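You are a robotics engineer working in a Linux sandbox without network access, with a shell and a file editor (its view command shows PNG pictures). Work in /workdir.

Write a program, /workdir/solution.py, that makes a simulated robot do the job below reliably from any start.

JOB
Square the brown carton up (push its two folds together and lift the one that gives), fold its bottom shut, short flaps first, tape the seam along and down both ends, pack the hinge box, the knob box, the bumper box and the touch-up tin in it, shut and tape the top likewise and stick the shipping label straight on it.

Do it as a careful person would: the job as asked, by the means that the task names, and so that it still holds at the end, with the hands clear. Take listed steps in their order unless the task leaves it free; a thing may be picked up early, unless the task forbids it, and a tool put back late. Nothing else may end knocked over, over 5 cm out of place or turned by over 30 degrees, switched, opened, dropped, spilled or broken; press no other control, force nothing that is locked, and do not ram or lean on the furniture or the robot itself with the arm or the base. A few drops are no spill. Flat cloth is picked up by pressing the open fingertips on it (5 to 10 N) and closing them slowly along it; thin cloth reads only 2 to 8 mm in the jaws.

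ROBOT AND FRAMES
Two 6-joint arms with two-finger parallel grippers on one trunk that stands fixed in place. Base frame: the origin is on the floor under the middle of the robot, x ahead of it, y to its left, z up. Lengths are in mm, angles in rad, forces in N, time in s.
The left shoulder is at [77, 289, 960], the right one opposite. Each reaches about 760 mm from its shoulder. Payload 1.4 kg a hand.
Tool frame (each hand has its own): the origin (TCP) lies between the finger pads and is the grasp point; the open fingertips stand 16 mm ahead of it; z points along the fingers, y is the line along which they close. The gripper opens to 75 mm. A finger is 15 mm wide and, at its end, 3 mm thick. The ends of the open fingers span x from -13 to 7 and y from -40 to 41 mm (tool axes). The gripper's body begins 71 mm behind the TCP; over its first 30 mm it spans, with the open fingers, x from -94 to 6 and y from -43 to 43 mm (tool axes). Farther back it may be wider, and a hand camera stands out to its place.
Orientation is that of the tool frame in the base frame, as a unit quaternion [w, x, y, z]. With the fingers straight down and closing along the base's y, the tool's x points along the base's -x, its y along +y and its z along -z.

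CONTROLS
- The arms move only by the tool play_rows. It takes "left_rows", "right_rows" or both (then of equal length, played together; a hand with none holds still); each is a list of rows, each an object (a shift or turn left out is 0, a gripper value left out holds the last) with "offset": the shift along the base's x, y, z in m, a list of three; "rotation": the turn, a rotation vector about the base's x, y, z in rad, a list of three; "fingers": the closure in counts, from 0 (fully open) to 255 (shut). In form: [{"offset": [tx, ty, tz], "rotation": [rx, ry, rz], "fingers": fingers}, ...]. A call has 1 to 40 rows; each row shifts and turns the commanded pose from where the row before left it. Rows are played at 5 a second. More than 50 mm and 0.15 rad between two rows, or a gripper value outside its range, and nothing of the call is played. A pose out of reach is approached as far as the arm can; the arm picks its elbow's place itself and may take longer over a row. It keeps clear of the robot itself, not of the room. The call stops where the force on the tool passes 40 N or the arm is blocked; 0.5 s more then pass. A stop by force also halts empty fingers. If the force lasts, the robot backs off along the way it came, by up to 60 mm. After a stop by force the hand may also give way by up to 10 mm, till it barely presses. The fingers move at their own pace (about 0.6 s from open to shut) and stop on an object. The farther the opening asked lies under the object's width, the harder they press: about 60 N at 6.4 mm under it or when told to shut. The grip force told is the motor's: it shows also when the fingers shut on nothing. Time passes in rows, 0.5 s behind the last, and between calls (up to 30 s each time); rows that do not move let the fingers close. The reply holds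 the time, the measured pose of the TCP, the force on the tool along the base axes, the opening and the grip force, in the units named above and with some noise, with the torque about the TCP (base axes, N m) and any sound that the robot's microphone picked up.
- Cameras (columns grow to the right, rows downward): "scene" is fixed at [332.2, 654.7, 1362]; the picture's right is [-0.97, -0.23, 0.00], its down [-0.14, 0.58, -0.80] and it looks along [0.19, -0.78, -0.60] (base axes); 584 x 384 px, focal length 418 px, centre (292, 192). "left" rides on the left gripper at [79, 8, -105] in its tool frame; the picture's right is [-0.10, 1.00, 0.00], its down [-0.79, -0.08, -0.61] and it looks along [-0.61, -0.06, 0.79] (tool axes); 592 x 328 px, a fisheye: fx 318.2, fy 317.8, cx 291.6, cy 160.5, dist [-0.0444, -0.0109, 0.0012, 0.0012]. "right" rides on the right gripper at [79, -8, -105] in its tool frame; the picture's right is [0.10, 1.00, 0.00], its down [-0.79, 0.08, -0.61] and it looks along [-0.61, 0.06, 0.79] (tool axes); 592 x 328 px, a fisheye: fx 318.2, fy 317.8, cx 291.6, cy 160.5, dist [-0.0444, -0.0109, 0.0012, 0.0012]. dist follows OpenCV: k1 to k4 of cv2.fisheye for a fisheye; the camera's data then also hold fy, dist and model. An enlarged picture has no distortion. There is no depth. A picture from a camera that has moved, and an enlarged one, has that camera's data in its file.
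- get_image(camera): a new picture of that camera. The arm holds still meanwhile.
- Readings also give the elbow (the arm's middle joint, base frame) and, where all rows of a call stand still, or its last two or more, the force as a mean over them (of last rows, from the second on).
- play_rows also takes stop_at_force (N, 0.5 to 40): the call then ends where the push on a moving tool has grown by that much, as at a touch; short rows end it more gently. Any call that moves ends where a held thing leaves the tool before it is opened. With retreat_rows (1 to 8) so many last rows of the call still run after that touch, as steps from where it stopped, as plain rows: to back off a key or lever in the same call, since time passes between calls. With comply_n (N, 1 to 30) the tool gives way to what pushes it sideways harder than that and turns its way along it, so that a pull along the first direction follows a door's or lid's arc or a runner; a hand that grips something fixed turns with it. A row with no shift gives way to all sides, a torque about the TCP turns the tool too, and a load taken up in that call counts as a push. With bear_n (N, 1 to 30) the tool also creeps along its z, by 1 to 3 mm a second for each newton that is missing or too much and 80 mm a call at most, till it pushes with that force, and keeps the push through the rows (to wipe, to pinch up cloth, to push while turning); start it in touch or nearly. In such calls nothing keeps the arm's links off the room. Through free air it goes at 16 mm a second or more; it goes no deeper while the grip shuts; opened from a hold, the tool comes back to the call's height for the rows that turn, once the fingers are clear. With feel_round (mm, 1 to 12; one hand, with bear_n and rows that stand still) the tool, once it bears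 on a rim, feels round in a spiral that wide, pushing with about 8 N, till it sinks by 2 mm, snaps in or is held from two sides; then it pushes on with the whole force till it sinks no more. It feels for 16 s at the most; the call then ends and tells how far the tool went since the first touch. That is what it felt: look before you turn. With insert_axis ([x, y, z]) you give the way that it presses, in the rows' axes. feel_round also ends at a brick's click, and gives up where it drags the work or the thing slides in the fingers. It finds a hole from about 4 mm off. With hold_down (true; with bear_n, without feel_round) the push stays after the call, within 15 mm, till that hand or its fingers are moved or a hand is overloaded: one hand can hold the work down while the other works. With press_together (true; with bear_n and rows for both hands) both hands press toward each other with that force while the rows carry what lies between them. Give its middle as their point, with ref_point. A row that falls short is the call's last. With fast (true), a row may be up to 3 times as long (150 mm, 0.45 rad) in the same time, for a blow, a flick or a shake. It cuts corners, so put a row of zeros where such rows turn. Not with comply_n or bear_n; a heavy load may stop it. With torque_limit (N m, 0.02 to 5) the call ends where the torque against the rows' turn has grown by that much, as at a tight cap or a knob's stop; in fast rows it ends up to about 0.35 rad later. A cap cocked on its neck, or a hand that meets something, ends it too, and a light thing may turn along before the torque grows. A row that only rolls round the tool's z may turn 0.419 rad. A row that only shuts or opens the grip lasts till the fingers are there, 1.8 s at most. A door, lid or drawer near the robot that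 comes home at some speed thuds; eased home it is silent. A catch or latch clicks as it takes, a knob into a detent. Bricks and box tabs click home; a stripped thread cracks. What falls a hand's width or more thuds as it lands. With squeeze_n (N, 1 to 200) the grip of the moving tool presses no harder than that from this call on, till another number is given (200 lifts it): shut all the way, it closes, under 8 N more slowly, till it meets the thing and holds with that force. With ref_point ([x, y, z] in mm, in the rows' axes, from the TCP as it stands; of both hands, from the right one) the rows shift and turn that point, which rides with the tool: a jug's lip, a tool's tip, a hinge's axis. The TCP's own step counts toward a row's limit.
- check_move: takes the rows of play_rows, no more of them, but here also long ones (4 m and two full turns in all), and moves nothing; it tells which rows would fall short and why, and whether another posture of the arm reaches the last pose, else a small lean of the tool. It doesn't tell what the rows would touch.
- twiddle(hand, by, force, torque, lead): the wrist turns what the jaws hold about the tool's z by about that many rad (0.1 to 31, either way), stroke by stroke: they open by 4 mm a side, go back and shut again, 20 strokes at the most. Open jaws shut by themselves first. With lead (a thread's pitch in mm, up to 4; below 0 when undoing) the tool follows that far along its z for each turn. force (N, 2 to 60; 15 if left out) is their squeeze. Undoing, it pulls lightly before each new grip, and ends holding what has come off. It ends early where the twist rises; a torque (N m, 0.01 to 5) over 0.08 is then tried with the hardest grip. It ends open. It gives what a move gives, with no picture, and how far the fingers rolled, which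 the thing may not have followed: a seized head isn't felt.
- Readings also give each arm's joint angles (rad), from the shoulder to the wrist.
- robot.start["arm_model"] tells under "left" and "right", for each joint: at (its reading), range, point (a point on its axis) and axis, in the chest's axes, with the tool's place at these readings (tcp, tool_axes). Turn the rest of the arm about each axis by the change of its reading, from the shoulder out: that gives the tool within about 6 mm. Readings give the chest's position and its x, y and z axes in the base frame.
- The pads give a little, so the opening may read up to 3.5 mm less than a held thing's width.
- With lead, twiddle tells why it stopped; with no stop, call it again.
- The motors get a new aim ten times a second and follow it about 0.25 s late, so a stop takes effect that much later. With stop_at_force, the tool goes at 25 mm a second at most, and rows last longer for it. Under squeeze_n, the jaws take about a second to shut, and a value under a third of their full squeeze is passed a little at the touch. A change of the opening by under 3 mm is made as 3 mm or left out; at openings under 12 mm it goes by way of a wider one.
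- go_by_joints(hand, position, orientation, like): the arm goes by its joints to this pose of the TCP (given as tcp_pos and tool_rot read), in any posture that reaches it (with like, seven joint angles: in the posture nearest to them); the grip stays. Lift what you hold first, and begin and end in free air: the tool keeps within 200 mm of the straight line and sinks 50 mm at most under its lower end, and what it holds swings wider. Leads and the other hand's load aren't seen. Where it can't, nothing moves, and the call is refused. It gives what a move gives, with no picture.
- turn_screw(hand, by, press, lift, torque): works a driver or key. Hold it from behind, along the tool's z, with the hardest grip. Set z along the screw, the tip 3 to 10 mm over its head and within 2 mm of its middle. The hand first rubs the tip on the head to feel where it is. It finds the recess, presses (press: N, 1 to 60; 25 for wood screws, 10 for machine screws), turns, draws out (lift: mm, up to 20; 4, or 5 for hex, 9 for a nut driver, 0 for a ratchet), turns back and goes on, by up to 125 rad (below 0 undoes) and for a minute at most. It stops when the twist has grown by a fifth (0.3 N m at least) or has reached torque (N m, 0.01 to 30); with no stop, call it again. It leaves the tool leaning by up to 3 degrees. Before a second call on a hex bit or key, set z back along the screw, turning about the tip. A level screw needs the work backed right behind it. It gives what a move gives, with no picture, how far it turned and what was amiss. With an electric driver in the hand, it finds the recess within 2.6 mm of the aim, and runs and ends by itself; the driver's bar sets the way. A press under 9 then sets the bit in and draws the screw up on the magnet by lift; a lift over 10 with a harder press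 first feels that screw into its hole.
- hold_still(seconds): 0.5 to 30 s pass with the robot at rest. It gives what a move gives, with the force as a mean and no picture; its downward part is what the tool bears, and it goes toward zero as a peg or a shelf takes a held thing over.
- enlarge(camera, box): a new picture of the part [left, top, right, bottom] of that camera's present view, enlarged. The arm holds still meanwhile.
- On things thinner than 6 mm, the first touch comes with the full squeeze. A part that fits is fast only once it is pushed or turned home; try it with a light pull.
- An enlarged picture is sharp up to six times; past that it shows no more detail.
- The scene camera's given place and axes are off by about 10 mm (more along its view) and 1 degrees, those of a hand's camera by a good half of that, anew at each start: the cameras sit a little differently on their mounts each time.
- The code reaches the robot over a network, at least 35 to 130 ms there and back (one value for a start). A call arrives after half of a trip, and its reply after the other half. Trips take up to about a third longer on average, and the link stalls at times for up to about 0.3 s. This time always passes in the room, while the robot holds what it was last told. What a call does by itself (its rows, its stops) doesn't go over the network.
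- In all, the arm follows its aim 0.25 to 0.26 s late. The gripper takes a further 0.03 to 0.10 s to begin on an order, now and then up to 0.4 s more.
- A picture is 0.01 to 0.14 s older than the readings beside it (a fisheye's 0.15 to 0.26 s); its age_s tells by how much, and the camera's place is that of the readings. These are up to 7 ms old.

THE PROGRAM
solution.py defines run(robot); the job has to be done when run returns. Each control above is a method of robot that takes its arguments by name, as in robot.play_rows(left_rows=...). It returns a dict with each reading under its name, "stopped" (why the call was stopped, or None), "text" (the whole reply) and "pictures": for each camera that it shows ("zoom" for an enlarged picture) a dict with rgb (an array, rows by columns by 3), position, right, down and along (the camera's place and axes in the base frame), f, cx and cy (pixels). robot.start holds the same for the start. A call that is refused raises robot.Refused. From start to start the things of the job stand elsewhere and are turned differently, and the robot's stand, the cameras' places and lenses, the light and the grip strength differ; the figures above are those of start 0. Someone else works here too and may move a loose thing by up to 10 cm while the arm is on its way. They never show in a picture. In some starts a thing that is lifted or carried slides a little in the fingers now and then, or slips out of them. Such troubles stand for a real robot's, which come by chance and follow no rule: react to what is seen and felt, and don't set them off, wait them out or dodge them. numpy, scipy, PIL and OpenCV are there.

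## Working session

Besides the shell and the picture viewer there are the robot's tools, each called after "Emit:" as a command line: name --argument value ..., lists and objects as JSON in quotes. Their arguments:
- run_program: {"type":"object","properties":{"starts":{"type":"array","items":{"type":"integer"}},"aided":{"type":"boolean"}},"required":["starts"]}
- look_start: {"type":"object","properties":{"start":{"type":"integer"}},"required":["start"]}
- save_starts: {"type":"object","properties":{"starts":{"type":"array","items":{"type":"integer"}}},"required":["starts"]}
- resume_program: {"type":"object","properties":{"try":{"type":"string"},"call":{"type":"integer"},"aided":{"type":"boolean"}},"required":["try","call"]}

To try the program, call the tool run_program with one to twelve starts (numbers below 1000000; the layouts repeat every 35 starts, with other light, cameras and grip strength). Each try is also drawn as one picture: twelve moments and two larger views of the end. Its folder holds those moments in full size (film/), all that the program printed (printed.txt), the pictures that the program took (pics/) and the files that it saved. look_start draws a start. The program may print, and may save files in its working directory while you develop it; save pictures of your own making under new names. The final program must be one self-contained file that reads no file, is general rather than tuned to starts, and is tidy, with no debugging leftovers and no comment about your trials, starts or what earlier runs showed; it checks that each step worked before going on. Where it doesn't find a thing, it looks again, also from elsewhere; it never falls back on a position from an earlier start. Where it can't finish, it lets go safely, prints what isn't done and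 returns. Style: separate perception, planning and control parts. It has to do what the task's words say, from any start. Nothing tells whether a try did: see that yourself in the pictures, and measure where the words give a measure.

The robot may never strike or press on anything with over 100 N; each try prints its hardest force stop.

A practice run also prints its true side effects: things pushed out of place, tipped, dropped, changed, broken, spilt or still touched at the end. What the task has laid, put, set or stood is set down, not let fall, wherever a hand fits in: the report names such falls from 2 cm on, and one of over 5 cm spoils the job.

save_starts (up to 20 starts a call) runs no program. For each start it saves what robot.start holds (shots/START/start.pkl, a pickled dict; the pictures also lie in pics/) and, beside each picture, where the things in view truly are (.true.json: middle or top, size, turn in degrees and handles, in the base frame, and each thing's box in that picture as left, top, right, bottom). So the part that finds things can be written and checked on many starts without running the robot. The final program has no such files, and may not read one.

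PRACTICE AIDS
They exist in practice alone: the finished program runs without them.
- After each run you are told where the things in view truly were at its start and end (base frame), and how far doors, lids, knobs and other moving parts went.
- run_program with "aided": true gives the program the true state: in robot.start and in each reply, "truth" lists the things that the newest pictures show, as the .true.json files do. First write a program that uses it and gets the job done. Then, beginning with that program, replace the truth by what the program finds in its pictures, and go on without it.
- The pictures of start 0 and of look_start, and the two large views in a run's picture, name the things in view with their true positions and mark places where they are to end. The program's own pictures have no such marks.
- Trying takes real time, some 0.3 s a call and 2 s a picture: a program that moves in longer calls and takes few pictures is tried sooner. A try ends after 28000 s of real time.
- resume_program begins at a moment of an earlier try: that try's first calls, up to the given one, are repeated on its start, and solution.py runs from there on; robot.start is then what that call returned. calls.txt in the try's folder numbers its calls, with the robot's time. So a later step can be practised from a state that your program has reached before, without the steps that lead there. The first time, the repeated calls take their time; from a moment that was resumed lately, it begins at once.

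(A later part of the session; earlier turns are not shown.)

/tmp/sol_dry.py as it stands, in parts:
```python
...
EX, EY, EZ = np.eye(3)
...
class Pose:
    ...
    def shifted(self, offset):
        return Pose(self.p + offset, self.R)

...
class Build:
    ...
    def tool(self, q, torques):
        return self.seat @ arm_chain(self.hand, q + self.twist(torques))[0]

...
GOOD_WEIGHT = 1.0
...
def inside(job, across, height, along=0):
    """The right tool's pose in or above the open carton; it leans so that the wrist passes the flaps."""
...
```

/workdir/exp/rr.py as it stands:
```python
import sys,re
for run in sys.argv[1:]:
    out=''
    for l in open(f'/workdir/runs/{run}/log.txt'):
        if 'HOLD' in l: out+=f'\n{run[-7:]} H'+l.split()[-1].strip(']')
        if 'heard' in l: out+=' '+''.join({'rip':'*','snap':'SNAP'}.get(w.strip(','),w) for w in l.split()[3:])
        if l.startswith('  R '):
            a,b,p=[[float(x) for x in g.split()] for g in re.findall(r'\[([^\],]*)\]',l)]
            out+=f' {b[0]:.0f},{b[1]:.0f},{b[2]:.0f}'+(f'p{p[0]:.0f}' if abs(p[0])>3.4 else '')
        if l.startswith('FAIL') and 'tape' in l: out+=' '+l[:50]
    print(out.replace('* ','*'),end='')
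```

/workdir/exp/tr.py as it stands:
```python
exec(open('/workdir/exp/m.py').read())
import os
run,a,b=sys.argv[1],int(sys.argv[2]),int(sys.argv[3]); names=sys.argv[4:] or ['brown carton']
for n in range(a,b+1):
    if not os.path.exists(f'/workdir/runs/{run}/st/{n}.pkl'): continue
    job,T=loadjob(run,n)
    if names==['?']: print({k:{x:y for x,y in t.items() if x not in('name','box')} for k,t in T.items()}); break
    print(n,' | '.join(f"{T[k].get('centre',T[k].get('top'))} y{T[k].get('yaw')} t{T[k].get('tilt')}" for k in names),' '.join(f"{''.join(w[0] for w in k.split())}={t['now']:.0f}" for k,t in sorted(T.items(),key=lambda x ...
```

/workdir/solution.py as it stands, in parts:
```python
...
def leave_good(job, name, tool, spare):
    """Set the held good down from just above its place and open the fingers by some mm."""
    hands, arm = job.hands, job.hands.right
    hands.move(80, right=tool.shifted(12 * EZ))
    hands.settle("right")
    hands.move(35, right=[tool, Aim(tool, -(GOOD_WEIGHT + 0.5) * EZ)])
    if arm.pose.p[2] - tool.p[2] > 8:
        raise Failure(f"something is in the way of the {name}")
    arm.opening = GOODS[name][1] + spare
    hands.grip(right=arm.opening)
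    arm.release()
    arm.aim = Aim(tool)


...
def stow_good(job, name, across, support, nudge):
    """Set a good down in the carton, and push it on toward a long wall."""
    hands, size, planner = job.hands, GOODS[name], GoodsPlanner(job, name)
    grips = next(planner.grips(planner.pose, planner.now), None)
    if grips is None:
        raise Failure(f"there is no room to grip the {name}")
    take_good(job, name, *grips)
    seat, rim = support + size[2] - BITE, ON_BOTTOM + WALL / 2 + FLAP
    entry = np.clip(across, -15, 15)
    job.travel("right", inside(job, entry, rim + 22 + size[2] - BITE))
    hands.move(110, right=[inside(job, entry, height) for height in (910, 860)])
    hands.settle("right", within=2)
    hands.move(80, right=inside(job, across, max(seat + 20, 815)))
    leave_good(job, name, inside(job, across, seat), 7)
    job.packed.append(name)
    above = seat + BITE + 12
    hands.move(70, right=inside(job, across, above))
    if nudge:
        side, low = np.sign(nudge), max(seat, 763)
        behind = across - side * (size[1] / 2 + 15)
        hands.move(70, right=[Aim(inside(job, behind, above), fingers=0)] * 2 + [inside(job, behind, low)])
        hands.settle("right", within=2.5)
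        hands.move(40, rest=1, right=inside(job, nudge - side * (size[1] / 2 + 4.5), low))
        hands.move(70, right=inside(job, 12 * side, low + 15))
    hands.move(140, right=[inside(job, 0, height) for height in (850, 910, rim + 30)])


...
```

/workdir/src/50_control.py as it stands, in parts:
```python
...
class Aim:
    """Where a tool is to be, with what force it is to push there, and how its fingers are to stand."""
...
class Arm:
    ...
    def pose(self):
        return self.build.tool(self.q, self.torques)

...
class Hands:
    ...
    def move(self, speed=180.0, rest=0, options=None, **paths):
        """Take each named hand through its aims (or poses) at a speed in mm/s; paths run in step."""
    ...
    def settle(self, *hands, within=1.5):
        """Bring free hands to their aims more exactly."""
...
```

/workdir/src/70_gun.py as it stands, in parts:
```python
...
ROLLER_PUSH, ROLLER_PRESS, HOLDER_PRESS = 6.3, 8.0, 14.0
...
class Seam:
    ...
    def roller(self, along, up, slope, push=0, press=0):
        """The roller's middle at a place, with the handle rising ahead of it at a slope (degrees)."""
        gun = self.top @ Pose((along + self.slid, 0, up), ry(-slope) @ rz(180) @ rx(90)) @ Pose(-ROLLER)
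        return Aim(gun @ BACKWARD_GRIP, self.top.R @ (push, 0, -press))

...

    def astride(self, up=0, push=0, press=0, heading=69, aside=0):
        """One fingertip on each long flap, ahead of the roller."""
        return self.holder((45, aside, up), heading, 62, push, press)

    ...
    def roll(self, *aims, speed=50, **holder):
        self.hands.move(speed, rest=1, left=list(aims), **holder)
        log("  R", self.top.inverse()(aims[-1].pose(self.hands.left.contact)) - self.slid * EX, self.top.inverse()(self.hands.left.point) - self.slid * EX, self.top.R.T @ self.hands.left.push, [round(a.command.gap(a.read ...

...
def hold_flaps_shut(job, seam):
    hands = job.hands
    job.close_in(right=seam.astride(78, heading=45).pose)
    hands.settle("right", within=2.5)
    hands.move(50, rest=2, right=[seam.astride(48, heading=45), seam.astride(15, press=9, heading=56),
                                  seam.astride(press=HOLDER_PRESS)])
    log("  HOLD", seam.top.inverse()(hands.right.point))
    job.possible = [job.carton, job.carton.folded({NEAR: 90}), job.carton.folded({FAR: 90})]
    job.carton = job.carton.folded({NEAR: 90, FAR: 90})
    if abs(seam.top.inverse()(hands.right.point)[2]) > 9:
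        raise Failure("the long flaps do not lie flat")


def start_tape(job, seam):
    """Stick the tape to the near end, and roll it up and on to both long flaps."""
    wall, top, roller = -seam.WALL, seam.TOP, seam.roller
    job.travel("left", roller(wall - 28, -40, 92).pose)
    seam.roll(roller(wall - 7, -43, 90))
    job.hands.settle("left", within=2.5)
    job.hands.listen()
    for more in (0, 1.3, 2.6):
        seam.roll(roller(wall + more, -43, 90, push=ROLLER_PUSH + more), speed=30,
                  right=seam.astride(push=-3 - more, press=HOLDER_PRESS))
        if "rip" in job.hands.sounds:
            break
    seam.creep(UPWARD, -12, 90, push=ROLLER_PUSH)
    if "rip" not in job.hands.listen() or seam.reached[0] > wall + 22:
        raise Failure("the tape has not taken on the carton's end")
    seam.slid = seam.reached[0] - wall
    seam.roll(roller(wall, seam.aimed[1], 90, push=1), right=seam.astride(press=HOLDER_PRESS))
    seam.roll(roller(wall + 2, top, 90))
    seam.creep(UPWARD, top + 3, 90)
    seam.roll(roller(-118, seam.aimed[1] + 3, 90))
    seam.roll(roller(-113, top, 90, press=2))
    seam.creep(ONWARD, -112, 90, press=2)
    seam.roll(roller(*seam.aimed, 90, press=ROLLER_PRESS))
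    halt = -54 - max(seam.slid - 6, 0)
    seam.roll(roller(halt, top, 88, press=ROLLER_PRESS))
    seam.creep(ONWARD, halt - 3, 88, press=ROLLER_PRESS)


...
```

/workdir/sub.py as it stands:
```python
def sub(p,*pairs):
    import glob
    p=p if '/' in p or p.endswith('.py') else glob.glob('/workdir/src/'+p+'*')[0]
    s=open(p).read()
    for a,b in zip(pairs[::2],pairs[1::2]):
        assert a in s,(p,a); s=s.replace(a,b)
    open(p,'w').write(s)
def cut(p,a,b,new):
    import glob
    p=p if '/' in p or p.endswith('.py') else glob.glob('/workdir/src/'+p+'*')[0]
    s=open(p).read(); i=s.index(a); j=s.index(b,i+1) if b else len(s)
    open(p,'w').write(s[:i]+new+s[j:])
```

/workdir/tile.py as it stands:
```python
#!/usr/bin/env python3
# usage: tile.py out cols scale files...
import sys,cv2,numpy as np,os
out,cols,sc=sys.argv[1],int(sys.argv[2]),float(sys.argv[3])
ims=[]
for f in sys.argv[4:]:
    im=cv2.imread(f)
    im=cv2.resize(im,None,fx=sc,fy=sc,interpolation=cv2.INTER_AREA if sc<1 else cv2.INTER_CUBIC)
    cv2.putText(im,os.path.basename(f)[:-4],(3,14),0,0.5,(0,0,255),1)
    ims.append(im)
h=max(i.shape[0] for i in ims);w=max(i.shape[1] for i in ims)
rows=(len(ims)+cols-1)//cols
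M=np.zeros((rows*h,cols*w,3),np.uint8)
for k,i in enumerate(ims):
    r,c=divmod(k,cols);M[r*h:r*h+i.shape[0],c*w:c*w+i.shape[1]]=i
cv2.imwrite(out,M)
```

Emit:
resume_program --try "070_start55" --call 329 --aided true

```text
start 55: the program ran to its end; ended at 655 s after 8 calls; force stops 0; side effects: parcel back bottom is still touched; parcel gun is still touched; picture: runs/071_start55/film.png
truly, at the start (base frame, mm): brown carton middle [372.0, 197.0, 742.0], turned -80.0 degrees; hinge box middle [393.0, -162.0, 762.0], turned 168.0 degrees; brown carton inside top [328.0, 190.0, 828.0], turned -80.0 degrees; knob box middle [392.0, -357.0, 765.0], turned 179.0 degrees; bumper box middle [603.0, -41.0, 754.0], turned 100.0 degrees; touch-up tin middle [603.0, 62.0, 758.0], turned -29.0 degrees; shipping label middle [641.0, -207.0, 815.0], turned -98.0 degrees; brown carton back bottom flap middle [308.0, 14.0, 752.0], turned to 0.0 degrees (shut 90.0, open 0.0); brown carton back wall middle [401.0, 30.0, 752.0], turned to 178.0 degrees (shut 90.0, open 0.0); brown carton front bottom flap middle [280.0, 182.0, 742.0], turned to 0.0 degrees (shut 90.0, open 0.0); brown carton left bottom flap middle [278.0, 217.0, 749.0], turned to 0.0 degrees (shut 90.0, open 0.0); brown carton left wall middle [366.0, 232.0, 749.0], turned to 2.0 degrees (shut 90.0, open 0.0); brown carton back top flap middle [493.0, 46.0, 752.0], turned to 0.0 degrees (shut 90.0, open 0.0); brown carton left top flap middle [455.0, 247.0, 749.0], turned to 0.0 degrees (shut 90.0, open 0.0); brown carton front top flap middle [465.0, 213.0, 742.0], turned to 0.0 degrees (shut 90.0, open 0.0); green profile block middle [420.0, -450.0, 761.0], turned -90.0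 degrees
truly, at the end (base frame, mm): brown carton middle [386.0, 118.0, 876.0], turned -150.0 degrees; hinge box middle [318.0, -288.0, 762.0], turned -150.0 degrees; knob box middle [392.0, -357.0, 765.0], turned 179.0 degrees; bumper box middle [481.0, -272.0, 754.0], turned 53.0 degrees; touch-up tin middle [329.0, -428.0, 758.0], turned -55.0 degrees; shipping label middle [641.0, -207.0, 815.0], turned -98.0 degrees; brown carton left bottom flap middle [494.0, 81.0, 917.0], turned to 98.7 degrees (shut 90.0, open 0.0); brown carton back bottom flap middle [445.0, 1.0, 927.0], turned to 90.4 degrees (shut 90.0, open 0.0); brown carton front bottom flap middle [403.0, 88.0, 953.0], turned to 53.4 degrees (shut 90.0, open 0.0); red tape gun middle [201.0, -104.0, 1004.0], turned -24.0 degrees; brown carton back wall middle [466.0, -36.0, 876.0], turned to 92.2 degrees (shut 90.0, open 0.0); brown carton left wall middle [532.0, 101.0, 876.0], turned to 87.8 degrees (shut 90.0, open 0.0); brown carton right wall middle [320.0, -20.0, 876.0], turned to 87.8 degrees (shut 90.0, open 0.0); brown carton left top flap middle [532.0, 101.0, 786.0], turned to 0.3 degrees (shut 90.0, open 0.0); brown carton back top flap middle [466.0, -36.0, 783.0], turned to -0.3 degrees (shut 90.0, open 0.0); brown carton front top flap middle [387.0, 116.0, 783.0], turned to 2.0 degrees (shut 90.0, open 0.0)
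truly, parts that move: brown carton back bottom flap turns from 90 (shut) to 0 (open) degrees: 0 at the start, 0 to 90.6 on the way, 90.4 at the end; brown carton back wall turns from 90 (shut) to 0 (open) degrees: 178 at the start, 45 to 178 on the way, 92.2 at the end; brown carton front bottom flap turns from 90 (shut) to 0 (open) degrees: 0 at the start, 0 to 90.7 on the way, 53.4 at the end; brown carton left bottom flap turns from 90 (shut) to 0 (open) degrees: 0 at the start, 0 to 163.1 on the way, 98.7 at the end; brown carton left wall turns from 90 (shut) to 0 (open) degrees: 2 at the start, 2 to 135 on the way, 87.8 at the end; brown carton back top flap turns from 90 (shut) to 0 (open) degrees: 0 at the start, -0.4 to 3.3 on the way, -0.3 at the end; brown carton left top flap turns from 90 (shut) to 0 (open) degrees: 0 at the start, 0 to 0.3 on the way, 0.3 at the end; brown carton front top flap turns from 90 (shut) to 0 (open) degrees: 0 at the start, -0.3 to 2.2 on the way, 2 at the end
```

```bash
cd /workdir; grep -v "^#" runs/071_start55/log.txt | cut -c1-200; ls runs/071_start55/st/*.jpg; python3 tile.py v/a.png 2 1 runs/071_start55/st/*.jpg; cat /tmp/dryall.txt
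```

```text
{'red tape gun': {'name': 'red tape gun', 'centre': [264.0, -71.0, 1033.0], 'size': [307.0, 125.0, 58.0], 'yaw': -65.0, 'tilt': 111, 'foot_top_z': [879.0, 1187.0], 'handles': [[265.0, -34.0, 1120.0]]}
  T#331  BBF=90 FBF=54 LBF=99 BTF=-0 FTF=2 LTF=0 BW=92 LW=88 RW=88 C=[382.0, 125.0, 876.0] yaw -154.0 tilt 90
  R [-135.7    0.   -43. ] [-123.    -0.2  -40.5] [ 4.8 -2.4 -2. ] [48, 90]
TRY slope 95 
  R [-135.7    0.   -43. ] [-122.1    0.7  -43.1] [1.9 5.5 4.4] [47, 89]
TRY slope 101 
  R [-135.7    0.   -43. ] [-122.7    2.9  -43.4] [2.7 2.6 2.2] [42, 89]
TRY slope 108 
  R [-165.7    0.   -43. ] [-163.4   -0.9  -43.5] [ 0.4 -2.  -2.6] [36, 80]
TRY away 
runs/071_start55/st/0330_scene_a.jpg
runs/071_start55/st/0331_scene_z.jpg
runs/071_start55/st/0335_scene_y.jpg
runs/071_start55/st/0337_scene_x.jpg
29 done 23 rows 3922 calls 480 cpu 61 2 clear_tab: BODY -1.62 | 17 pack_good: BODY -0.49 
28 done 23 rows 3994 calls 502 cpu 66 8 fold_flap: EASE -0.25 TIGHTr 0.0 
13 done 23 rows 4001 calls 458 cpu 73  
7 done 23 rows 3915 calls 456 cpu 77  
```

View /workdir/v/a.png

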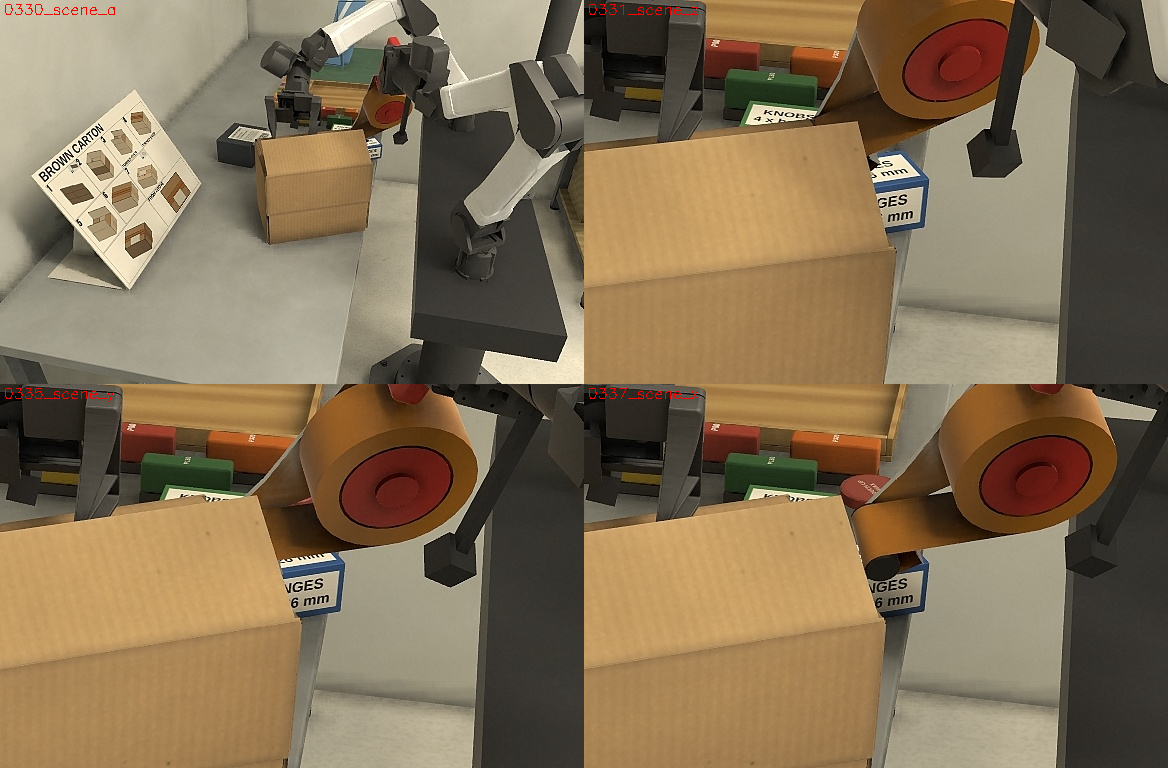

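```bash
cd /workdir && python3 exp/tr.py 070_start55 319 326 | cut -c1-150;  W=150 ./lg 070_start55 318 322 '^#'; echo; python3 exp/tr.py 070_start67 323 341| cut -c1-150; W=150 ./lg 070_start67 323 333 ' r aim|HOLD';  echo; python3 exp/tr.py 070_start63 442 453| cut -c1-150; echo; python3 exp/tr.py 068_start10 376 384| cut -c1-150; grep -h HOLD runs/070*/log.txt runs/068*/log.txt | tr -d '\n' | sed 's/  */ /g; s/HOLD//g'
```

```text
319 [383.0, 123.0, 876.0] y-154.0 t90 bbf=53 fbf=54 lbf=99 rbf=96 btf=1 ftf=1 ltf=0 rtf=0 bw=92 lw=88 rw=88
320 [383.0, 123.0, 876.0] y-154.0 t90 bbf=53 fbf=54 lbf=99 rbf=96 btf=1 ftf=1 ltf=0 rtf=0 bw=92 lw=88 rw=88
321 [383.0, 123.0, 876.0] y-154.0 t90 bbf=53 fbf=54 lbf=99 rbf=96 btf=1 ftf=1 ltf=0 rtf=0 bw=92 lw=88 rw=88
322 [383.0, 123.0, 876.0] y-154.0 t90 bbf=90 fbf=90 lbf=99 rbf=96 btf=1 ftf=1 ltf=0 rtf=0 bw=92 lw=88 rw=88
323 [382.0, 125.0, 876.0] y-154.0 t90 bbf=90 fbf=54 lbf=99 rbf=96 btf=-0 ftf=2 ltf=0 rtf=0 bw=92 lw=88 rw=88
324 [382.0, 125.0, 876.0] y-154.0 t90 bbf=90 fbf=54 lbf=99 rbf=96 btf=-0 ftf=2 ltf=0 rtf=0 bw=92 lw=88 rw=88
326 [382.0, 125.0, 876.0] y-154.0 t90 bbf=90 fbf=54 lbf=99 rbf=96 btf=-0 ftf=2 ltf=0 rtf=0 bw=92 lw=88 rw=88
#319 t624.1 r aim [457.5 63.4 1007.2] err [0.9 1.5 2.6] [0.3 -0.3 -0.] P [0.2 0.2 -0.5] w 75.0 g 10
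#320 t625.1 r aim [457.5 63.4 1007.2] err [-1.7 1. -2.1] [-0.2 0.1 0.1] P [0.1 -0. 0.2] w 75.0 g 22
#321 t626.1 r aim [457.5 63.4 1007.2] err [0.8 -0.7 -0.1] [-0.2 0. -0.] P [0.2 0.7 -0.2] w 75.0 g 6
#322 t630.3 r aim [457.5 63.4 929.2] err [3.9 -0.5 0.5] [0.6 -0.3 -0.4] P [-0.2 -0. -12.2] w 75.0 g 81

323 [372.0, 122.0, 876.0] y-155.0 t90 bbf=53 fbf=53 lbf=98 rbf=96 btf=1 ftf=-0 ltf=0 rtf=-0 bw=90 lw=90 rw=90
324 [372.0, 122.0, 876.0] y-155.0 t90 bbf=53 fbf=53 lbf=98 rbf=96 btf=1 ftf=-0 ltf=0 rtf=-0 bw=90 lw=90 rw=90
325 [372.0, 123.0, 876.0] y-155.0 t90 bbf=91 fbf=91 lbf=98 rbf=96 btf=1 ftf=-0 ltf=0 rtf=-0 bw=90 lw=90 rw=90
327 [372.0, 123.0, 876.0] y-155.0 t90 bbf=91 fbf=91 lbf=98 rbf=96 btf=1 ftf=-0 ltf=0 rtf=-0 bw=90 lw=90 rw=90
328 [372.0, 123.0, 876.0] y-155.0 t90 bbf=91 fbf=91 lbf=98 rbf=96 btf=1 ftf=-0 ltf=0 rtf=-0 bw=90 lw=90 rw=90
330 [372.0, 123.0, 876.0] y-155.0 t90 bbf=91 fbf=91 lbf=98 rbf=96 btf=1 ftf=0 ltf=0 rtf=-0 bw=90 lw=90 rw=90
331 [372.0, 123.0, 876.0] y-155.0 t90 bbf=91 fbf=91 lbf=98 rbf=96 btf=1 ftf=0 ltf=0 rtf=-0 bw=90 lw=90 rw=90
332 [372.0, 123.0, 876.0] y-155.0 t90 bbf=91 fbf=91 lbf=98 rbf=96 btf=1 ftf=0 ltf=0 rtf=-0 bw=90 lw=90 rw=90
333 [372.0, 123.0, 876.0] y-155.0 t90 bbf=91 fbf=91 lbf=98 rbf=96 btf=1 ftf=0 ltf=0 rtf=-0 bw=90 lw=90 rw=90
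334 [379.0, 127.0, 876.0] y-155.0 t90 bbf=91 fbf=90 lbf=98 rbf=96 btf=1 ftf=0 ltf=0 rtf=-0 bw=90 lw=90 rw=90
335 [388.0, 130.0, 876.0] y-154.0 t90 bbf=91 fbf=89 lbf=98 rbf=96 btf=1 ftf=0 ltf=0 rtf=-0 bw=90 lw=90 rw=90
336 [388.0, 130.0, 876.0] y-154.0 t90 bbf=91 fbf=89 lbf=98 rbf=96 btf=1 ftf=0 ltf=0 rtf=-0 bw=90 lw=90 rw=90
337 [388.0, 130.0, 876.0] y-154.0 t90 bbf=91 fbf=89 lbf=98 rbf=96 btf=1 ftf=0 ltf=0 rtf=-0 bw=90 lw=90 rw=90
338 [388.0, 130.0, 876.0] y-154.0 t90 bbf=91 fbf=89 lbf=98 rbf=96 btf=1 ftf=0 ltf=0 rtf=-0 bw=90 lw=90 rw=90
339 [388.0, 130.0, 876.0] y-154.0 t90 bbf=91 fbf=89 lbf=98 rbf=96 btf=1 ftf=0 ltf=0 rtf=-0 bw=90 lw=90 rw=90
340 [387.0, 127.0, 876.0] y-153.0 t90 bbf=54 fbf=54 lbf=98 rbf=96 btf=1 ftf=0 ltf=0 rtf=-0 bw=90 lw=90 rw=90
341 [387.0, 127.0, 876.0] y-153.0 t90 bbf=54 fbf=54 lbf=98 rbf=96 btf=1 ftf=0 ltf=0 rtf=-0 bw=90 lw=90 rw=90
#323 t600.8 r aim [454.3 60.2 1007.2] err [1.8 0.9 -2.5] [-0.1 0. 0.3] P [-0.2 -0.2 -0.1] w 74.9 g 12
#324 t601.8 r aim [454.3 60.2 1007.2] err [0.2 0.3 -1.] [0. -0.2 0.4] P [-0.4 -0.6 0.1] w 74.9 g 13
#325 t606.0 r aim [454.3 60.2 929.2] err [0. -1.9 0.7] [0.3 0.1 -0.4] P [0.1 0.3 -12.3] w 74.9 g 80
 HOLD [44.2 -1.8 0.7]
#333 t623.5 r aim [454.3 60.2 929.2] err [-4.2 -0.6 0.8] [0.8 0.3 1.2] P [-2.1 -1.7 -12.3] w 74.9 g 89

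442 [403.0, 126.0, 876.0] y-154.0 t90 bbf=90 fbf=90 lbf=96 rbf=94 btf=1 ftf=0 ltf=0 rtf=0 bw=92 lw=88 rw=88
443 [403.0, 127.0, 876.0] y-154.0 t90 bbf=90 fbf=90 lbf=96 rbf=94 btf=1 ftf=0 ltf=0 rtf=0 bw=92 lw=88 rw=88
444 [403.0, 127.0, 876.0] y-154.0 t90 bbf=90 fbf=90 lbf=96 rbf=94 btf=1 ftf=0 ltf=0 rtf=0 bw=92 lw=88 rw=88
445 [403.0, 127.0, 876.0] y-154.0 t90 bbf=90 fbf=90 lbf=96 rbf=94 btf=1 ftf=0 ltf=0 rtf=0 bw=92 lw=88 rw=88
447 [403.0, 127.0, 876.0] y-154.0 t90 bbf=90 fbf=90 lbf=96 rbf=94 btf=1 ftf=0 ltf=0 rtf=0 bw=92 lw=88 rw=88
448 [403.0, 127.0, 876.0] y-154.0 t90 bbf=90 fbf=90 lbf=96 rbf=94 btf=1 ftf=0 ltf=0 rtf=0 bw=92 lw=88 rw=88
449 [403.0, 127.0, 876.0] y-154.0 t90 bbf=90 fbf=90 lbf=96 rbf=94 btf=1 ftf=0 ltf=0 rtf=0 bw=92 lw=88 rw=88
450 [403.0, 127.0, 876.0] y-154.0 t90 bbf=90 fbf=90 lbf=96 rbf=94 btf=1 ftf=0 ltf=0 rtf=0 bw=92 lw=88 rw=88
451 [411.0, 126.0, 876.0] y-151.0 t90 bbf=90 fbf=90 lbf=96 rbf=94 btf=1 ftf=0 ltf=0 rtf=0 bw=92 lw=88 rw=88
452 [426.0, 132.0, 876.0] y-150.0 t90 bbf=90 fbf=90 lbf=96 rbf=94 btf=1 ftf=0 ltf=0 rtf=0 bw=92 lw=88 rw=88
453 [426.0, 132.0, 876.0] y-150.0 t90 bbf=90 fbf=90 lbf=96 rbf=94 btf=1 ftf=0 ltf=0 rtf=0 bw=92 lw=88 rw=88

376 [377.0, 124.0, 876.0] y-156.0 t90 bbf=91 fbf=91 lbf=98 rbf=96 btf=1 ftf=0 ltf=0 rtf=0 bw=90 lw=90 rw=90
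378 [377.0, 124.0, 876.0] y-156.0 t90 bbf=91 fbf=91 lbf=98 rbf=96 btf=1 ftf=0 ltf=0 rtf=0 bw=90 lw=90 rw=90
379 [377.0, 124.0, 876.0] y-156.0 t90 bbf=91 fbf=91 lbf=98 rbf=96 btf=1 ftf=0 ltf=0 rtf=0 bw=90 lw=90 rw=90
381 [377.0, 124.0, 876.0] y-156.0 t90 bbf=91 fbf=91 lbf=98 rbf=96 btf=1 ftf=0 ltf=0 rtf=0 bw=90 lw=90 rw=90
382 [377.0, 123.0, 876.0] y-156.0 t90 bbf=91 fbf=91 lbf=98 rbf=96 btf=1 ftf=0 ltf=0 rtf=0 bw=90 lw=90 rw=90
383 [379.0, 120.0, 876.0] y-154.0 t90 bbf=91 fbf=91 lbf=98 rbf=96 btf=1 ftf=0 ltf=0 rtf=0 bw=90 lw=90 rw=90
384 [379.0, 120.0, 876.0] y-154.0 t90 bbf=91 fbf=91 lbf=98 rbf=96 btf=1 ftf=0 ltf=0 rtf=0 bw=90 lw=90 rw=90
  [46.9 0.6 -0.5]  [46.8 -0. 0.3]  [46.5 -0. 0.1]  [45.1 -1.3 -1.1]  [46.5 -2.8 -1.6]  [46.4 1.3 -0.1]  [47.7 1. -0.1]  [48.2 -2.2 0.5]  [48.4 -1.4 0.7]  [46.1 2. 1.2]  [47.1 -1.4 0.7]  [48.6 2.8 0.2]  [49.6 -1.6 -0.8]  [47.8 -2.2 -0.6]  [50.7 -2.6 -0.3]  [44.2 -1.8 0.7]  [49.7 -1.8 1.1]  [47.8 0.6 1.1]  [50. -1.5 -0. ]  [50.3 -2.3 0.3]  [49.9 0.8 0.3]  [47.3 0.4 0.4]  [49.3 -0.1 0.8]  [44.8 4.3 0.3]  [47.3 4.3 0.8]  [47.7 -0. 0.5]  [46.8 0.9 0.7]  [46.9 -0.5 0.7]  [49.1 -1.6 1.3]  [50.3 0.2 1.8]  [50.3 1.2 1.2]  [48.7 1.1 1.5]  [49.6 -1.2 0.1]  [46.5 -1.2 -0.6]  [48.2 0.1 2.1]  [45.7 4.5 1.8]  [47.4 2.7 2. ]
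```

```bash
cd /workdir && python3 exp/rr.py 070_start{38,39,49,52,55,57,61,63,67} | sed -E 's/^(.{7} H[-0-9.]*).* (\*?1[01][0-9],[-0-9]*,[-0-9]* \*?1[01][0-9],.*)/\1 \2/' | cut -c1-260
```

```text
start38 H-0.5 -139,12,-58 *-134,-1,-43p6 *-130,-6,-20p8 *-131,-5,-18p7 -130,-4,-16p7 -130,-3,-10p8 -134,-3,-13 -132,-5,19 -116,-4,20 *-113,-3,13 -114,-4,15 *-60,-3,13 -58,-3,14 -59,-4,14 *****88,-2,10 *111,-2,10 146,-1,-8 136,3,-12 *137,4,-11p-7 *134,4,-24p-6 
start39 H0.3 -143,8,-53 *-134,-5,-37p6 -133,-7,-20p7 -133,-5,-18p7 -132,-6,-15p7 -134,-5,-15 -135,-3,18 -119,-3,17 *-114,-1,12 -113,-2,13 *-64,-3,12 -62,-4,12 *-57,-3,12 -56,-3,12 ****88,1,10 *109,0,11 144,-0,-3 138,1,-2 138,1,-2 139,1,-7 *139,1,-6p-8 *138,2,-
start39 H0.1 *107,-1,11 108,-1,11 146,-0,-3 139,2,-3 139,2,-6 *140,3,-6p-7 *139,3,-26p-6 139,3,-34p-6 139,2,-38p-7 *139,3,-40p-7 139,2,-46p-6 138,2,-49 138,2,-73 147,-6,-54p-5 186,-2,-61 SNAP
start49 H-1.1 -142,11,-56 *-133,0,-45p5 *-131,-6,-21p7 -124,-4,-16p7 -124,-3,-14p7 -134,-2,-17 -129,-4,18 -112,-3,18 -106,-1,11 *-106,-2,12 *-64,-3,11 -63,-4,12 *****90,-3,9 *114,-4,9 151,-3,-9 135,3,-14 *134,3,-8p-7 *132,4,-22p-7 132,4,-30p-6 132,3,-40p-6 *13
start49 H-1.6 -142,4,-50 *-133,2,-45p4 *-132,-6,-20p8 -132,-4,-19p8 -132,-2,-14p9 -135,-4,-14 -134,-2,18 -117,-1,19 -115,2,11 *-115,-1,13 *-60,0,12 -58,-1,12 -58,-1,13 ****91,2,10 *113,2,10 148,2,-6 136,6,-8 *136,7,-8p-7 *136,7,-20p-6 136,7,-31p-6 136,7,-37p-6
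start52 H-0.1 -141,11,-57 *-135,-1,-43p6 *-130,-6,-20p7 -130,-5,-20p7 -129,-4,-20p7 -129,-3,-13p7 -137,-4,-13 -132,-5,18 -115,-4,19 *-109,1,12 -108,-5,13 *-61,-4,12 *-57,-4,12 -57,-4,12 ****91,-1,10 *114,-1,10 148,-1,-5 134,3,-19 *135,5,-10p-7 134,4,-20p-6 *13
start52 H-0.1 -141,4,-47 *-132,-0,-41p6 *-133,-6,-22p8 *-133,-4,-17p8 -133,-4,-17p8 -132,-4,-12p8 -135,-5,-12 -132,-4,20 -115,-2,20 -112,3,11 *-112,2,13 *-59,1,11 -59,0,12 ****89,1,9 *111,0,9 148,2,-6 *135,8,-12 134,8,-11p-6 *135,8,-24p-4 134,8,-34p-4 135,8,-3
start55 H0.5 -144,13,-58 -134,-1,-39p7 -119,-3,-36p7 -113,-4,-33p7 -112,-4,-25p6 -112,-4,-19p6 -112,-3,-16p6 -112,-3,-12p6 FAIL the tape has not taken on the carton's end 3  FAIL the tape gun has been moved 4 ['tape_seam', '
start55 H0.7 -142,9,-53 *-132,6,-52p5 *-130,-5,-16p8 -130,-4,-16p8 -130,-1,-14p8 -135,-4,-9 -130,-3,18 -116,-4,19 *-114,-1,11 -114,-3,13 *-62,-2,11 -61,-1,11 -59,-2,11 -58,-2,12 *****91,-1,6 *114,-2,6 148,-2,-6 135,2,-14 *133,3,-13p-6 *131,3,-25p-5 132,3,-30p-
start55 H1.2 -145,9,-53 *-130,2,-44p6 *-130,-2,-25p8 -130,0,-20p8 *-130,1,-18p8 -130,1,-15p8 -130,2,-11p8 -135,-0,-9 -134,-2,15 -116,-1,16 -112,-1,14 *-113,-4,15 *-61,-3,14 -61,-3,14 *-57,-3,13 -56,-4,15 ****87,3,7 *108,4,7 145,3,-6 *134,8,-13 136,7,-12p-6 134
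start57 H0.7 108,5,11 110,5,11 144,3,-8 135,7,-15 *134,8,-14p-7 *128,9,-24p-6 129,9,-30p-6 129,9,-36p-6 129,9,-39p-6 *128,9,-42p-6 128,8,-46 128,7,-76 142,1,-63p-5 184,1,-63 SNAP
start61 H0.2 -143,8,-54 *-135,1,-44p7 *-134,1,-30p7 -134,2,-22p7 *-133,2,-16p7 -133,3,-15p7 -136,1,-12 -134,-1,13 -118,-1,12 *-114,-3,11 -115,-5,12 *-60,-3,11 -59,-4,12 ****86,3,7 *108,3,6 145,2,-8 136,4,-12 *134,5,-11p-6 *132,6,-26p-6 132,5,-34p-6 132,6,-38p-
start63 H-0.8 -141,6,-49 *-134,2,-44p7 *-131,-3,-20p8 -131,-2,-19p8 -131,-1,-17p8 -131,0,-15p8 -131,0,-12p8 -136,-2,-11 -132,-2,15 -115,2,13 *-112,0,12 -112,-2,13 *-62,-2,12 -60,-2,12 -58,-3,12 -57,-3,12 ****84,-0,9 *113,-0,10 *88,11,9 87,11,10 82,12,5 79,14,1
start63 H-0.6 -144,8,-52 -136,-0,-43p5 -124,0,-41p6 -106,0,-36p6 -104,-2,-18p6 -105,-2,-16p6 -105,-3,-14p5 FAIL the tape has not taken on the carton's end 3 
start63 H-0.3 -140,7,-50 *-133,-3,-36p5 *-133,-2,-27p7 -132,0,-19p7 -132,0,-16p7 *-132,-0,-11p7 -133,-0,-11 -133,-3,21 -116,0,18 -110,-4,18 *-108,-5,20 *-61,-5,18 -59,-5,19 -58,-5,19 ****84,0,13 *114,0,4 FAIL the left hand cannot reach [ 683.  147. 1098. SNAP
start67 H0.7 -139,10,-56 -133,-4,-36p5 -125,-4,-37p5 -114,-3,-35p5 -113,-5,-18p5 -113,-5,-18p5 -113,-4,-11p5 FAIL the tape has not taken on the carton's end 3 
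start67 H1.1 -139,7,-56 *-134,-6,-36p6 -134,-8,-24p7 *-133,-8,-16p7 -133,-7,-13p7 -134,-7,-12 -133,-7,22 -117,-9,23 -115,-4,13 *-113,-5,15 *-62,-6,14 -61,-7,13 *-59,-7,14 -58,-7,14 ****87,-7,9 *110,-8,9 146,-6,-4 136,-3,-1 137,-4,-7 *136,-2,-9p-7 *135,-2,-26p-
start67 H1.1 -141,8,-51 *-134,0,-43p6 *-133,-9,-19p8 *-133,-8,-15p8 -134,-8,-16 -133,-8,21 -119,-6,19 -114,-5,16 *-113,-6,18 *-60,-6,17 *-58,-7,17 -57,-8,17 ****88,-4,11 *109,-2,11 149,-2,-4 *140,1,-10 140,2,-10p-7 *140,1,-24p-6 140,2,-29p-5 *140,2,-40p-5 140,
```

```bash
cd /workdir && cat > /tmp/ed.py <<'E'
from sub import *
sub('70','''    for more in (0, 1.3, 2.6):
        seam.roll(roller(wall + more, -43, 90, push=ROLLER_PUSH + more), speed=30,
                  right=seam.astride(push=-3 - more, press=HOLDER_PRESS))
        if "rip" in job.hands.sounds:
            break
''','''    dab = [roller(wall, up, 90, push=push) for up, push in ((-44, 3), (-44, 8), (-34, 8), (-34, ROLLER_PUSH))]
    seam.roll(*dab, speed=30, right=[seam.astride(push=-4, press=20)] * 4 + [seam.astride(push=-3, press=HOLDER_PRESS)])
''','heading=69, aside=0):','heading=69, aside=6):',
'seam.astride(78, heading=45).pose','seam.astride(78, heading=45, aside=0).pose',
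'''[seam.astride(48, heading=45), seam.astride(15, press=9, heading=56),
''','''[seam.astride(48, heading=45, aside=0), seam.astride(15, press=9, heading=56, aside=2),
''')
E
PYTHONPATH=. python3 /tmp/ed.py
for r in 61 55 67; do n=$(awk '/^#[0-9]/{n=substr($1,2)} /in the way of the hinge/{print n; exit}' runs/070_start$r/log.txt); W=130 ./lg 070_start$r $((n-6)) $((n+1)) '^#|FAIL'; python3 exp/tr.py 070_start$r $((n-4)) $((n+1)) "hinge box" "knob box" "bumper box"; done
```

```text
#521 t1052.2 r aim [385.8 -16. 815.] err [-1.1 0.7 1.9] [0.2 -0.1 -0.] P [0. 0.1 1.9] w 51.8 g 9
#522 t1053.7 r aim [385.8 -16. 788.4] err [-3.1 -1.4 -0.8] [-0.3 0.8 -0.] P [0.2 0.3 1.8] w 51.8 g 25
#524 t1055.8 r aim [385.8 -16. 788.4] err [-1.1 -0.7 -0.9] [-0.2 0.3 -0.1] P [0.2 0.2 2.1] w 51.8 g 26
#525 t1056.9 r aim [385.8 -16. 788.4] err [-1.4 -0.4 -0.9] [-0.3 0.2 -0.] P [0.2 0.2 2.3] w 51.8 g 27
#526 t1057.9 r aim [385.8 -16. 788.4] err [-0.3 1.7 2.] [0.3 -0.2 0.2] P [0.3 0.2 1.6] w 51.8 g 26
#527 t1059.2 r aim [385.8 -16. 776.4] err [0. 3.3 8.6] [0.4 -0.6 0.5] P [0.7 0.9 -2.] w 51.8 g 15
FAIL something is in the way of the hinge box 4 ['pack_good', 'stow_good', 'leave_good']
#528 t1061.2 l aim [239.8 490.2 1091.7] err [0. -2. -4.] [-0.1 0.2 -0.1] P [-0.2 -0. 0.1] w 74.9 g 4
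524 [385.0, -20.0, 777.0] y113.0 t5 | [442.0, 0.0, 771.0] y-65.0 t3 | [332.0, -41.0, 758.0] y-66.0 t0 
525 [385.0, -20.0, 777.0] y113.0 t5 | [442.0, 0.0, 771.0] y-65.0 t3 | [332.0, -41.0, 758.0] y-66.0 t0 
526 [386.0, -18.0, 779.0] y114.0 t5 | [442.0, 0.0, 771.0] y-65.0 t3 | [332.0, -41.0, 758.0] y-66.0 t0 
527 [387.0, -17.0, 773.0] y114.0 t5 | [442.0, 0.0, 771.0] y-65.0 t3 | [332.0, -41.0, 758.0] y-66.0 t0 
528 [387.0, -16.0, 773.0] y114.0 t5 | [442.0, 0.0, 771.0] y-65.0 t3 | [332.0, -41.0, 758.0] y-66.0 t0 
#679 t1305.4 r aim [413.4 26.1 815.] err [-3.3 -4. -1.6] [-0.4 0.8 0.1] P [0.2 0.3 2.5] w 51.8 g 7
#680 t1306.8 r aim [413.4 26.1 788.4] err [-9.7 -7.2 11.4] [-1.1 1.9 0.1] P [1.6 2.4 -3.1] w 51.8 g 24
#682 t1308.8 r aim [413.4 26.1 788.4] err [-9.2 -6.3 11.3] [-1. 1.5 0.1] P [2.3 3.1 -4.] w 51.8 g 23
#683 t1309.8 r aim [413.4 26.1 788.4] err [7.5 3. 3.7] [0.3 -1.4 -0.1] P [0.1 1.5 -2.8] w 51.8 g 15
#684 t1310.8 r aim [413.4 26.1 788.4] err [8.1 4.2 4.3] [0.5 -1.5 -0.4] P [-0.1 1.4 -3.1] w 51.8 g 29
#685 t1312.0 r aim [413.4 26.1 776.4] err [7.7 4.4 15.8] [0.8 -1.6 -0.4] P [0.8 3. -9.1] w 51.8 g 39
FAIL something is in the way of the hinge box 4 ['pack_good', 'stow_good', 'leave_good']
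#686 t1314.0 l aim [243. 491.9 1091.3] err [0.1 0.3 -1.1] [-0.1 0.1 0.2] P [0. 0. -0.4] w 75.0 g 1
682 [405.0, 21.0, 795.0] y113.0 t3 | [473.0, 44.0, 771.0] y113.0 t3 | [368.0, 3.0, 757.0] y-65.0 t0 
683 [422.0, 31.0, 788.0] y113.0 t6 | [475.0, 45.0, 771.0] y113.0 t3 | [367.0, 2.0, 763.0] y-66.0 t15 
684 [422.0, 31.0, 787.0] y113.0 t6 | [475.0, 45.0, 770.0] y113.0 t3 | [363.0, 0.0, 757.0] y-66.0 t0 
685 [421.0, 31.0, 787.0] y113.0 t6 | [475.0, 45.0, 770.0] y113.0 t3 | [363.0, 0.0, 757.0] y-66.0 t0 
686 [421.0, 32.0, 787.0] y113.0 t6 | [474.0, 45.0, 770.0] y113.0 t3 | [363.0, 0.0, 757.0] y-66.0 t0 
#632 t1189.4 r aim [408.7 24.4 815.] err [2.4 1.7 2.8] [0.4 -0.4 -0.1] P [0. -0. 2.4] w 51.8 g 7
#633 t1190.8 r aim [408.7 24.4 788.4] err [-1.2 2.1 0.1] [0.3 0.5 0.] P [0.3 -0.3 2.4] w 51.8 g 31
#635 t1193.2 r aim [408.7 24.4 788.4] err [1.1 3.1 2.2] [0.4 -0.3 0.1] P [-0.4 2.6 -6.] w 51.8 g 7
#636 t1194.2 r aim [408.7 24.4 788.4] err [-2.4 -2.5 -2.5] [-0.4 0.6 -0.2] P [0.4 -0.2 3.4] w 51.8 g 31
#637 t1195.7 r aim [408.7 24.4 788.4] err [2.9 4.1 2.9] [0.5 -0.9 0.1] P [-1.4 1.2 -4.9] w 51.8 g 6
#638 t1196.9 r aim [408.7 24.4 776.4] err [0.8 0.1 8.1] [0.1 -0.3 -0.1] P [0.6 0.6 -0.7] w 51.8 g 16
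FAIL something is in the way of the hinge box 4 ['pack_good', 'stow_good', 'leave_good']
#639 t1199.0 l aim [233. 491.8 1092.3] err [7.5 0.3 -4.8] [-0. -0.1 -0.5] P [-1.3 -0.2 2.4] w 74.6 g 7
635 [406.0, 30.0, 780.0] y115.0 t5 | [459.0, 53.0, 771.0] y115.0 t3 | [351.0, 0.0, 758.0] y-65.0 t0 
636 [402.0, 25.0, 775.0] y115.0 t4 | [459.0, 53.0, 771.0] y115.0 t3 | [351.0, 0.0, 758.0] y-65.0 t0 
637 [409.0, 31.0, 780.0] y115.0 t6 | [459.0, 53.0, 771.0] y115.0 t3 | [351.0, 0.0, 758.0] y-65.0 t0 
638 [405.0, 27.0, 773.0] y115.0 t5 | [459.0, 53.0, 771.0] y115.0 t3 | [351.0, 0.0, 758.0] y-65.0 t0 
639 [405.0, 28.0, 773.0] y115.0 t5 | [459.0, 53.0, 771.0] y115.0 t3 | [351.0, 0.0, 758.0] y-65.0 t0 
```

```bash
cd /workdir && cat > /tmp/ed.py <<'E'
from sub import *
sub('75','''    hands.move(80, right=tool.shifted(12 * EZ))
    hands.settle("right")
    hands.move(35, right=[tool, Aim(tool, -(GOOD_WEIGHT + 0.5) * EZ)])
    if arm.pose.p[2] - tool.p[2] > 8:
        raise''','''    for height in (30, 52, 52):
        hands.move(80, right=tool.shifted(height * EZ))
        hands.settle("right", within=2)
        hands.move(35, right=[tool, Aim(tool, -(GOOD_WEIGHT + 0.5) * EZ)])
        if arm.pose.p[2] - tool.p[2] < 12:
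            break
    else:
        raise''','''    hands.move(80, right=inside(job, across, max(seat + 20, 815)))
''','')
E
PYTHONPATH=. python3 /tmp/ed.py; grep -n "GOODS =" -A3 src/20_things.py; grep -n "FLOOR" src/20_things.py; W=170 ./lg 070_start57 0 999 '==|FAIL|GAVE|MOVE|GOT|APP' | cut -c1-150
```

```text
16:GOODS = {"hinge box": (85, 52, 45), "knob box": (75, 52, 50), "bumper box": (70, 45, 28), "touch-up tin": (54, 54, 36)}
17-
18-
19-def block(pose, size):
12:FLOOR = TABLE + 2 * CARD
== 1 survey @70 t115.7
 MOVE hinge box relocation [426.1 -133.1 762.5] 36 [376. -380. 762.5] 0
 APP hinge box None 0.48
FAIL the hinge box has been moved 6 ['clear_table', 'gather_goods', 'relocate_good', 'take_good']
 MOVE hinge box relocation [382.7 -168.7 762.5] 35 [376. -380. 762.5] 0
 APP hinge box (([-1.2, -1. , 0.]), (0.4)) 0.89
 GOT [368.7 -379.9 762.5] 0
 MOVE knob box relocation [524.9 -56.1 765.] -80 [376. -300. 765.] 0
 APP knob box (([0.2, 1.4, 0.]), (-0.2)) 0.88
 GOT [376.3 -302.4 765.] 1
== 2 clear_table @138 t235.7
 APP tape gun (([-3.2, 1.2, 0.]), (0.6)) 0.58
 APP tape gun None 0.62
== 3 park_gun @162 t271.3
== 4 slide_flat_carton @176 t296.7
 MOVE bumper box drag [741.2 -73. 754.] -18 [689.3 -103. 754.] -18
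 APP bumper box (([-2.8, -0.4, 0.]), (2.0)) 0.83
 GOT [695.8 -101.7 754.] -18
 MOVE bumper box drag [695.8 -101.7 754.] -18 [637.8 -86.1 754.] -18
 APP bumper box (([-1.9, 0.5, 0.]), (1.1)) 0.54
 GOT [636.6 -87.8 754.] -19
 MOVE bumper box drag [636.6 -87.8 754.] -19 [636.6 -52.8 754.] 31
 APP bumper box (([2.3, 2.5, 0.]), (0.5)) 0.86
 GOT [641.4 -55.2 754.] 13
 MOVE bumper box drag [641.4 -55.2 754.] 13 [632.3 -89. 754.] 13
 APP bumper box (([0.4, 2.8, 0.]), (0.3)) 0.86
 GOT [630.6 -99. 754.] 14
== 5 gather_goods @234 t426.7
== 6 square_up @268 t492.3
== 7 roll_over [(0, 0, 25), 24, 876.7] @288 t533.1
== 8 fold_flaps ['turn', 90] @343 t681.7
 APP tape gun (([-0.9, -0.9, 0.]), (-0.3)) 0.91
== 9 tape_seam @433 t870.9
 MOVE bumper box drag [630.6 -99. 754.] 14 [505.1 -132.7 754.] 64
 APP bumper box (([-0.5, 1.5, 0.]), (-0.6)) 0.84
 GOT [507.1 -130.4 754.] 61
 MOVE bumper box drag [507.1 -130.4 754.] 61 [482.3 -105.7 754.] 36
 APP bumper box None 0.62
FAIL the bumper box is not to be found 4 ['gather_goods', 'drag_good', 'search']
== 10 gather_goods @485 t981.5
== 11 turn_to ['turn', 90] @529 t1066.6
== 12 roll_over [(0, 0, 0), 35, 828.7] @548 t1099.5
== 13 roll_over [(-22, 0, 25), 30, 792.55] @567 t1136.5
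 APP knob box (([2. , 0.5, 0.]), (0.1)) 0.88
== 14 pack_good ['knob box', -27, 747.4, -59] @621 t1229.5
 MOVE bumper box drag [482.3 -105.7 754.] 36 [482.3 -165.7 754.] 36
 APP bumper box None 0.17
FAIL the bumper box is not to be found 6 ['pack_good', 'gather_goods', 'drag_good', 'approach']
 MOVE bumper box drag [482.3 -105.7 754.] 36 [482.3 -165.7 754.] 36
 APP bumper box None 0.08
FAIL the bumper box is not to be found 6 ['pack_good', 'gather_goods', 'drag_good', 'approach']
 MOVE bumper box drag [482.3 -105.7 754.] 36 [482.3 -165.7 754.] 36
 APP bumper box None 0.23
FAIL the bumper box is not to be found 6 ['pack_good', 'gather_goods', 'drag_good', 'approach']
 MOVE bumper box drag [482.3 -105.7 754.] 36 [482.3 -165.7 754.] 36
 APP bumper box None 0.0
FAIL the bumper box is not to be found 6 ['pack_good', 'gather_goods', 'drag_good', 'approach']
GAVE UP
```

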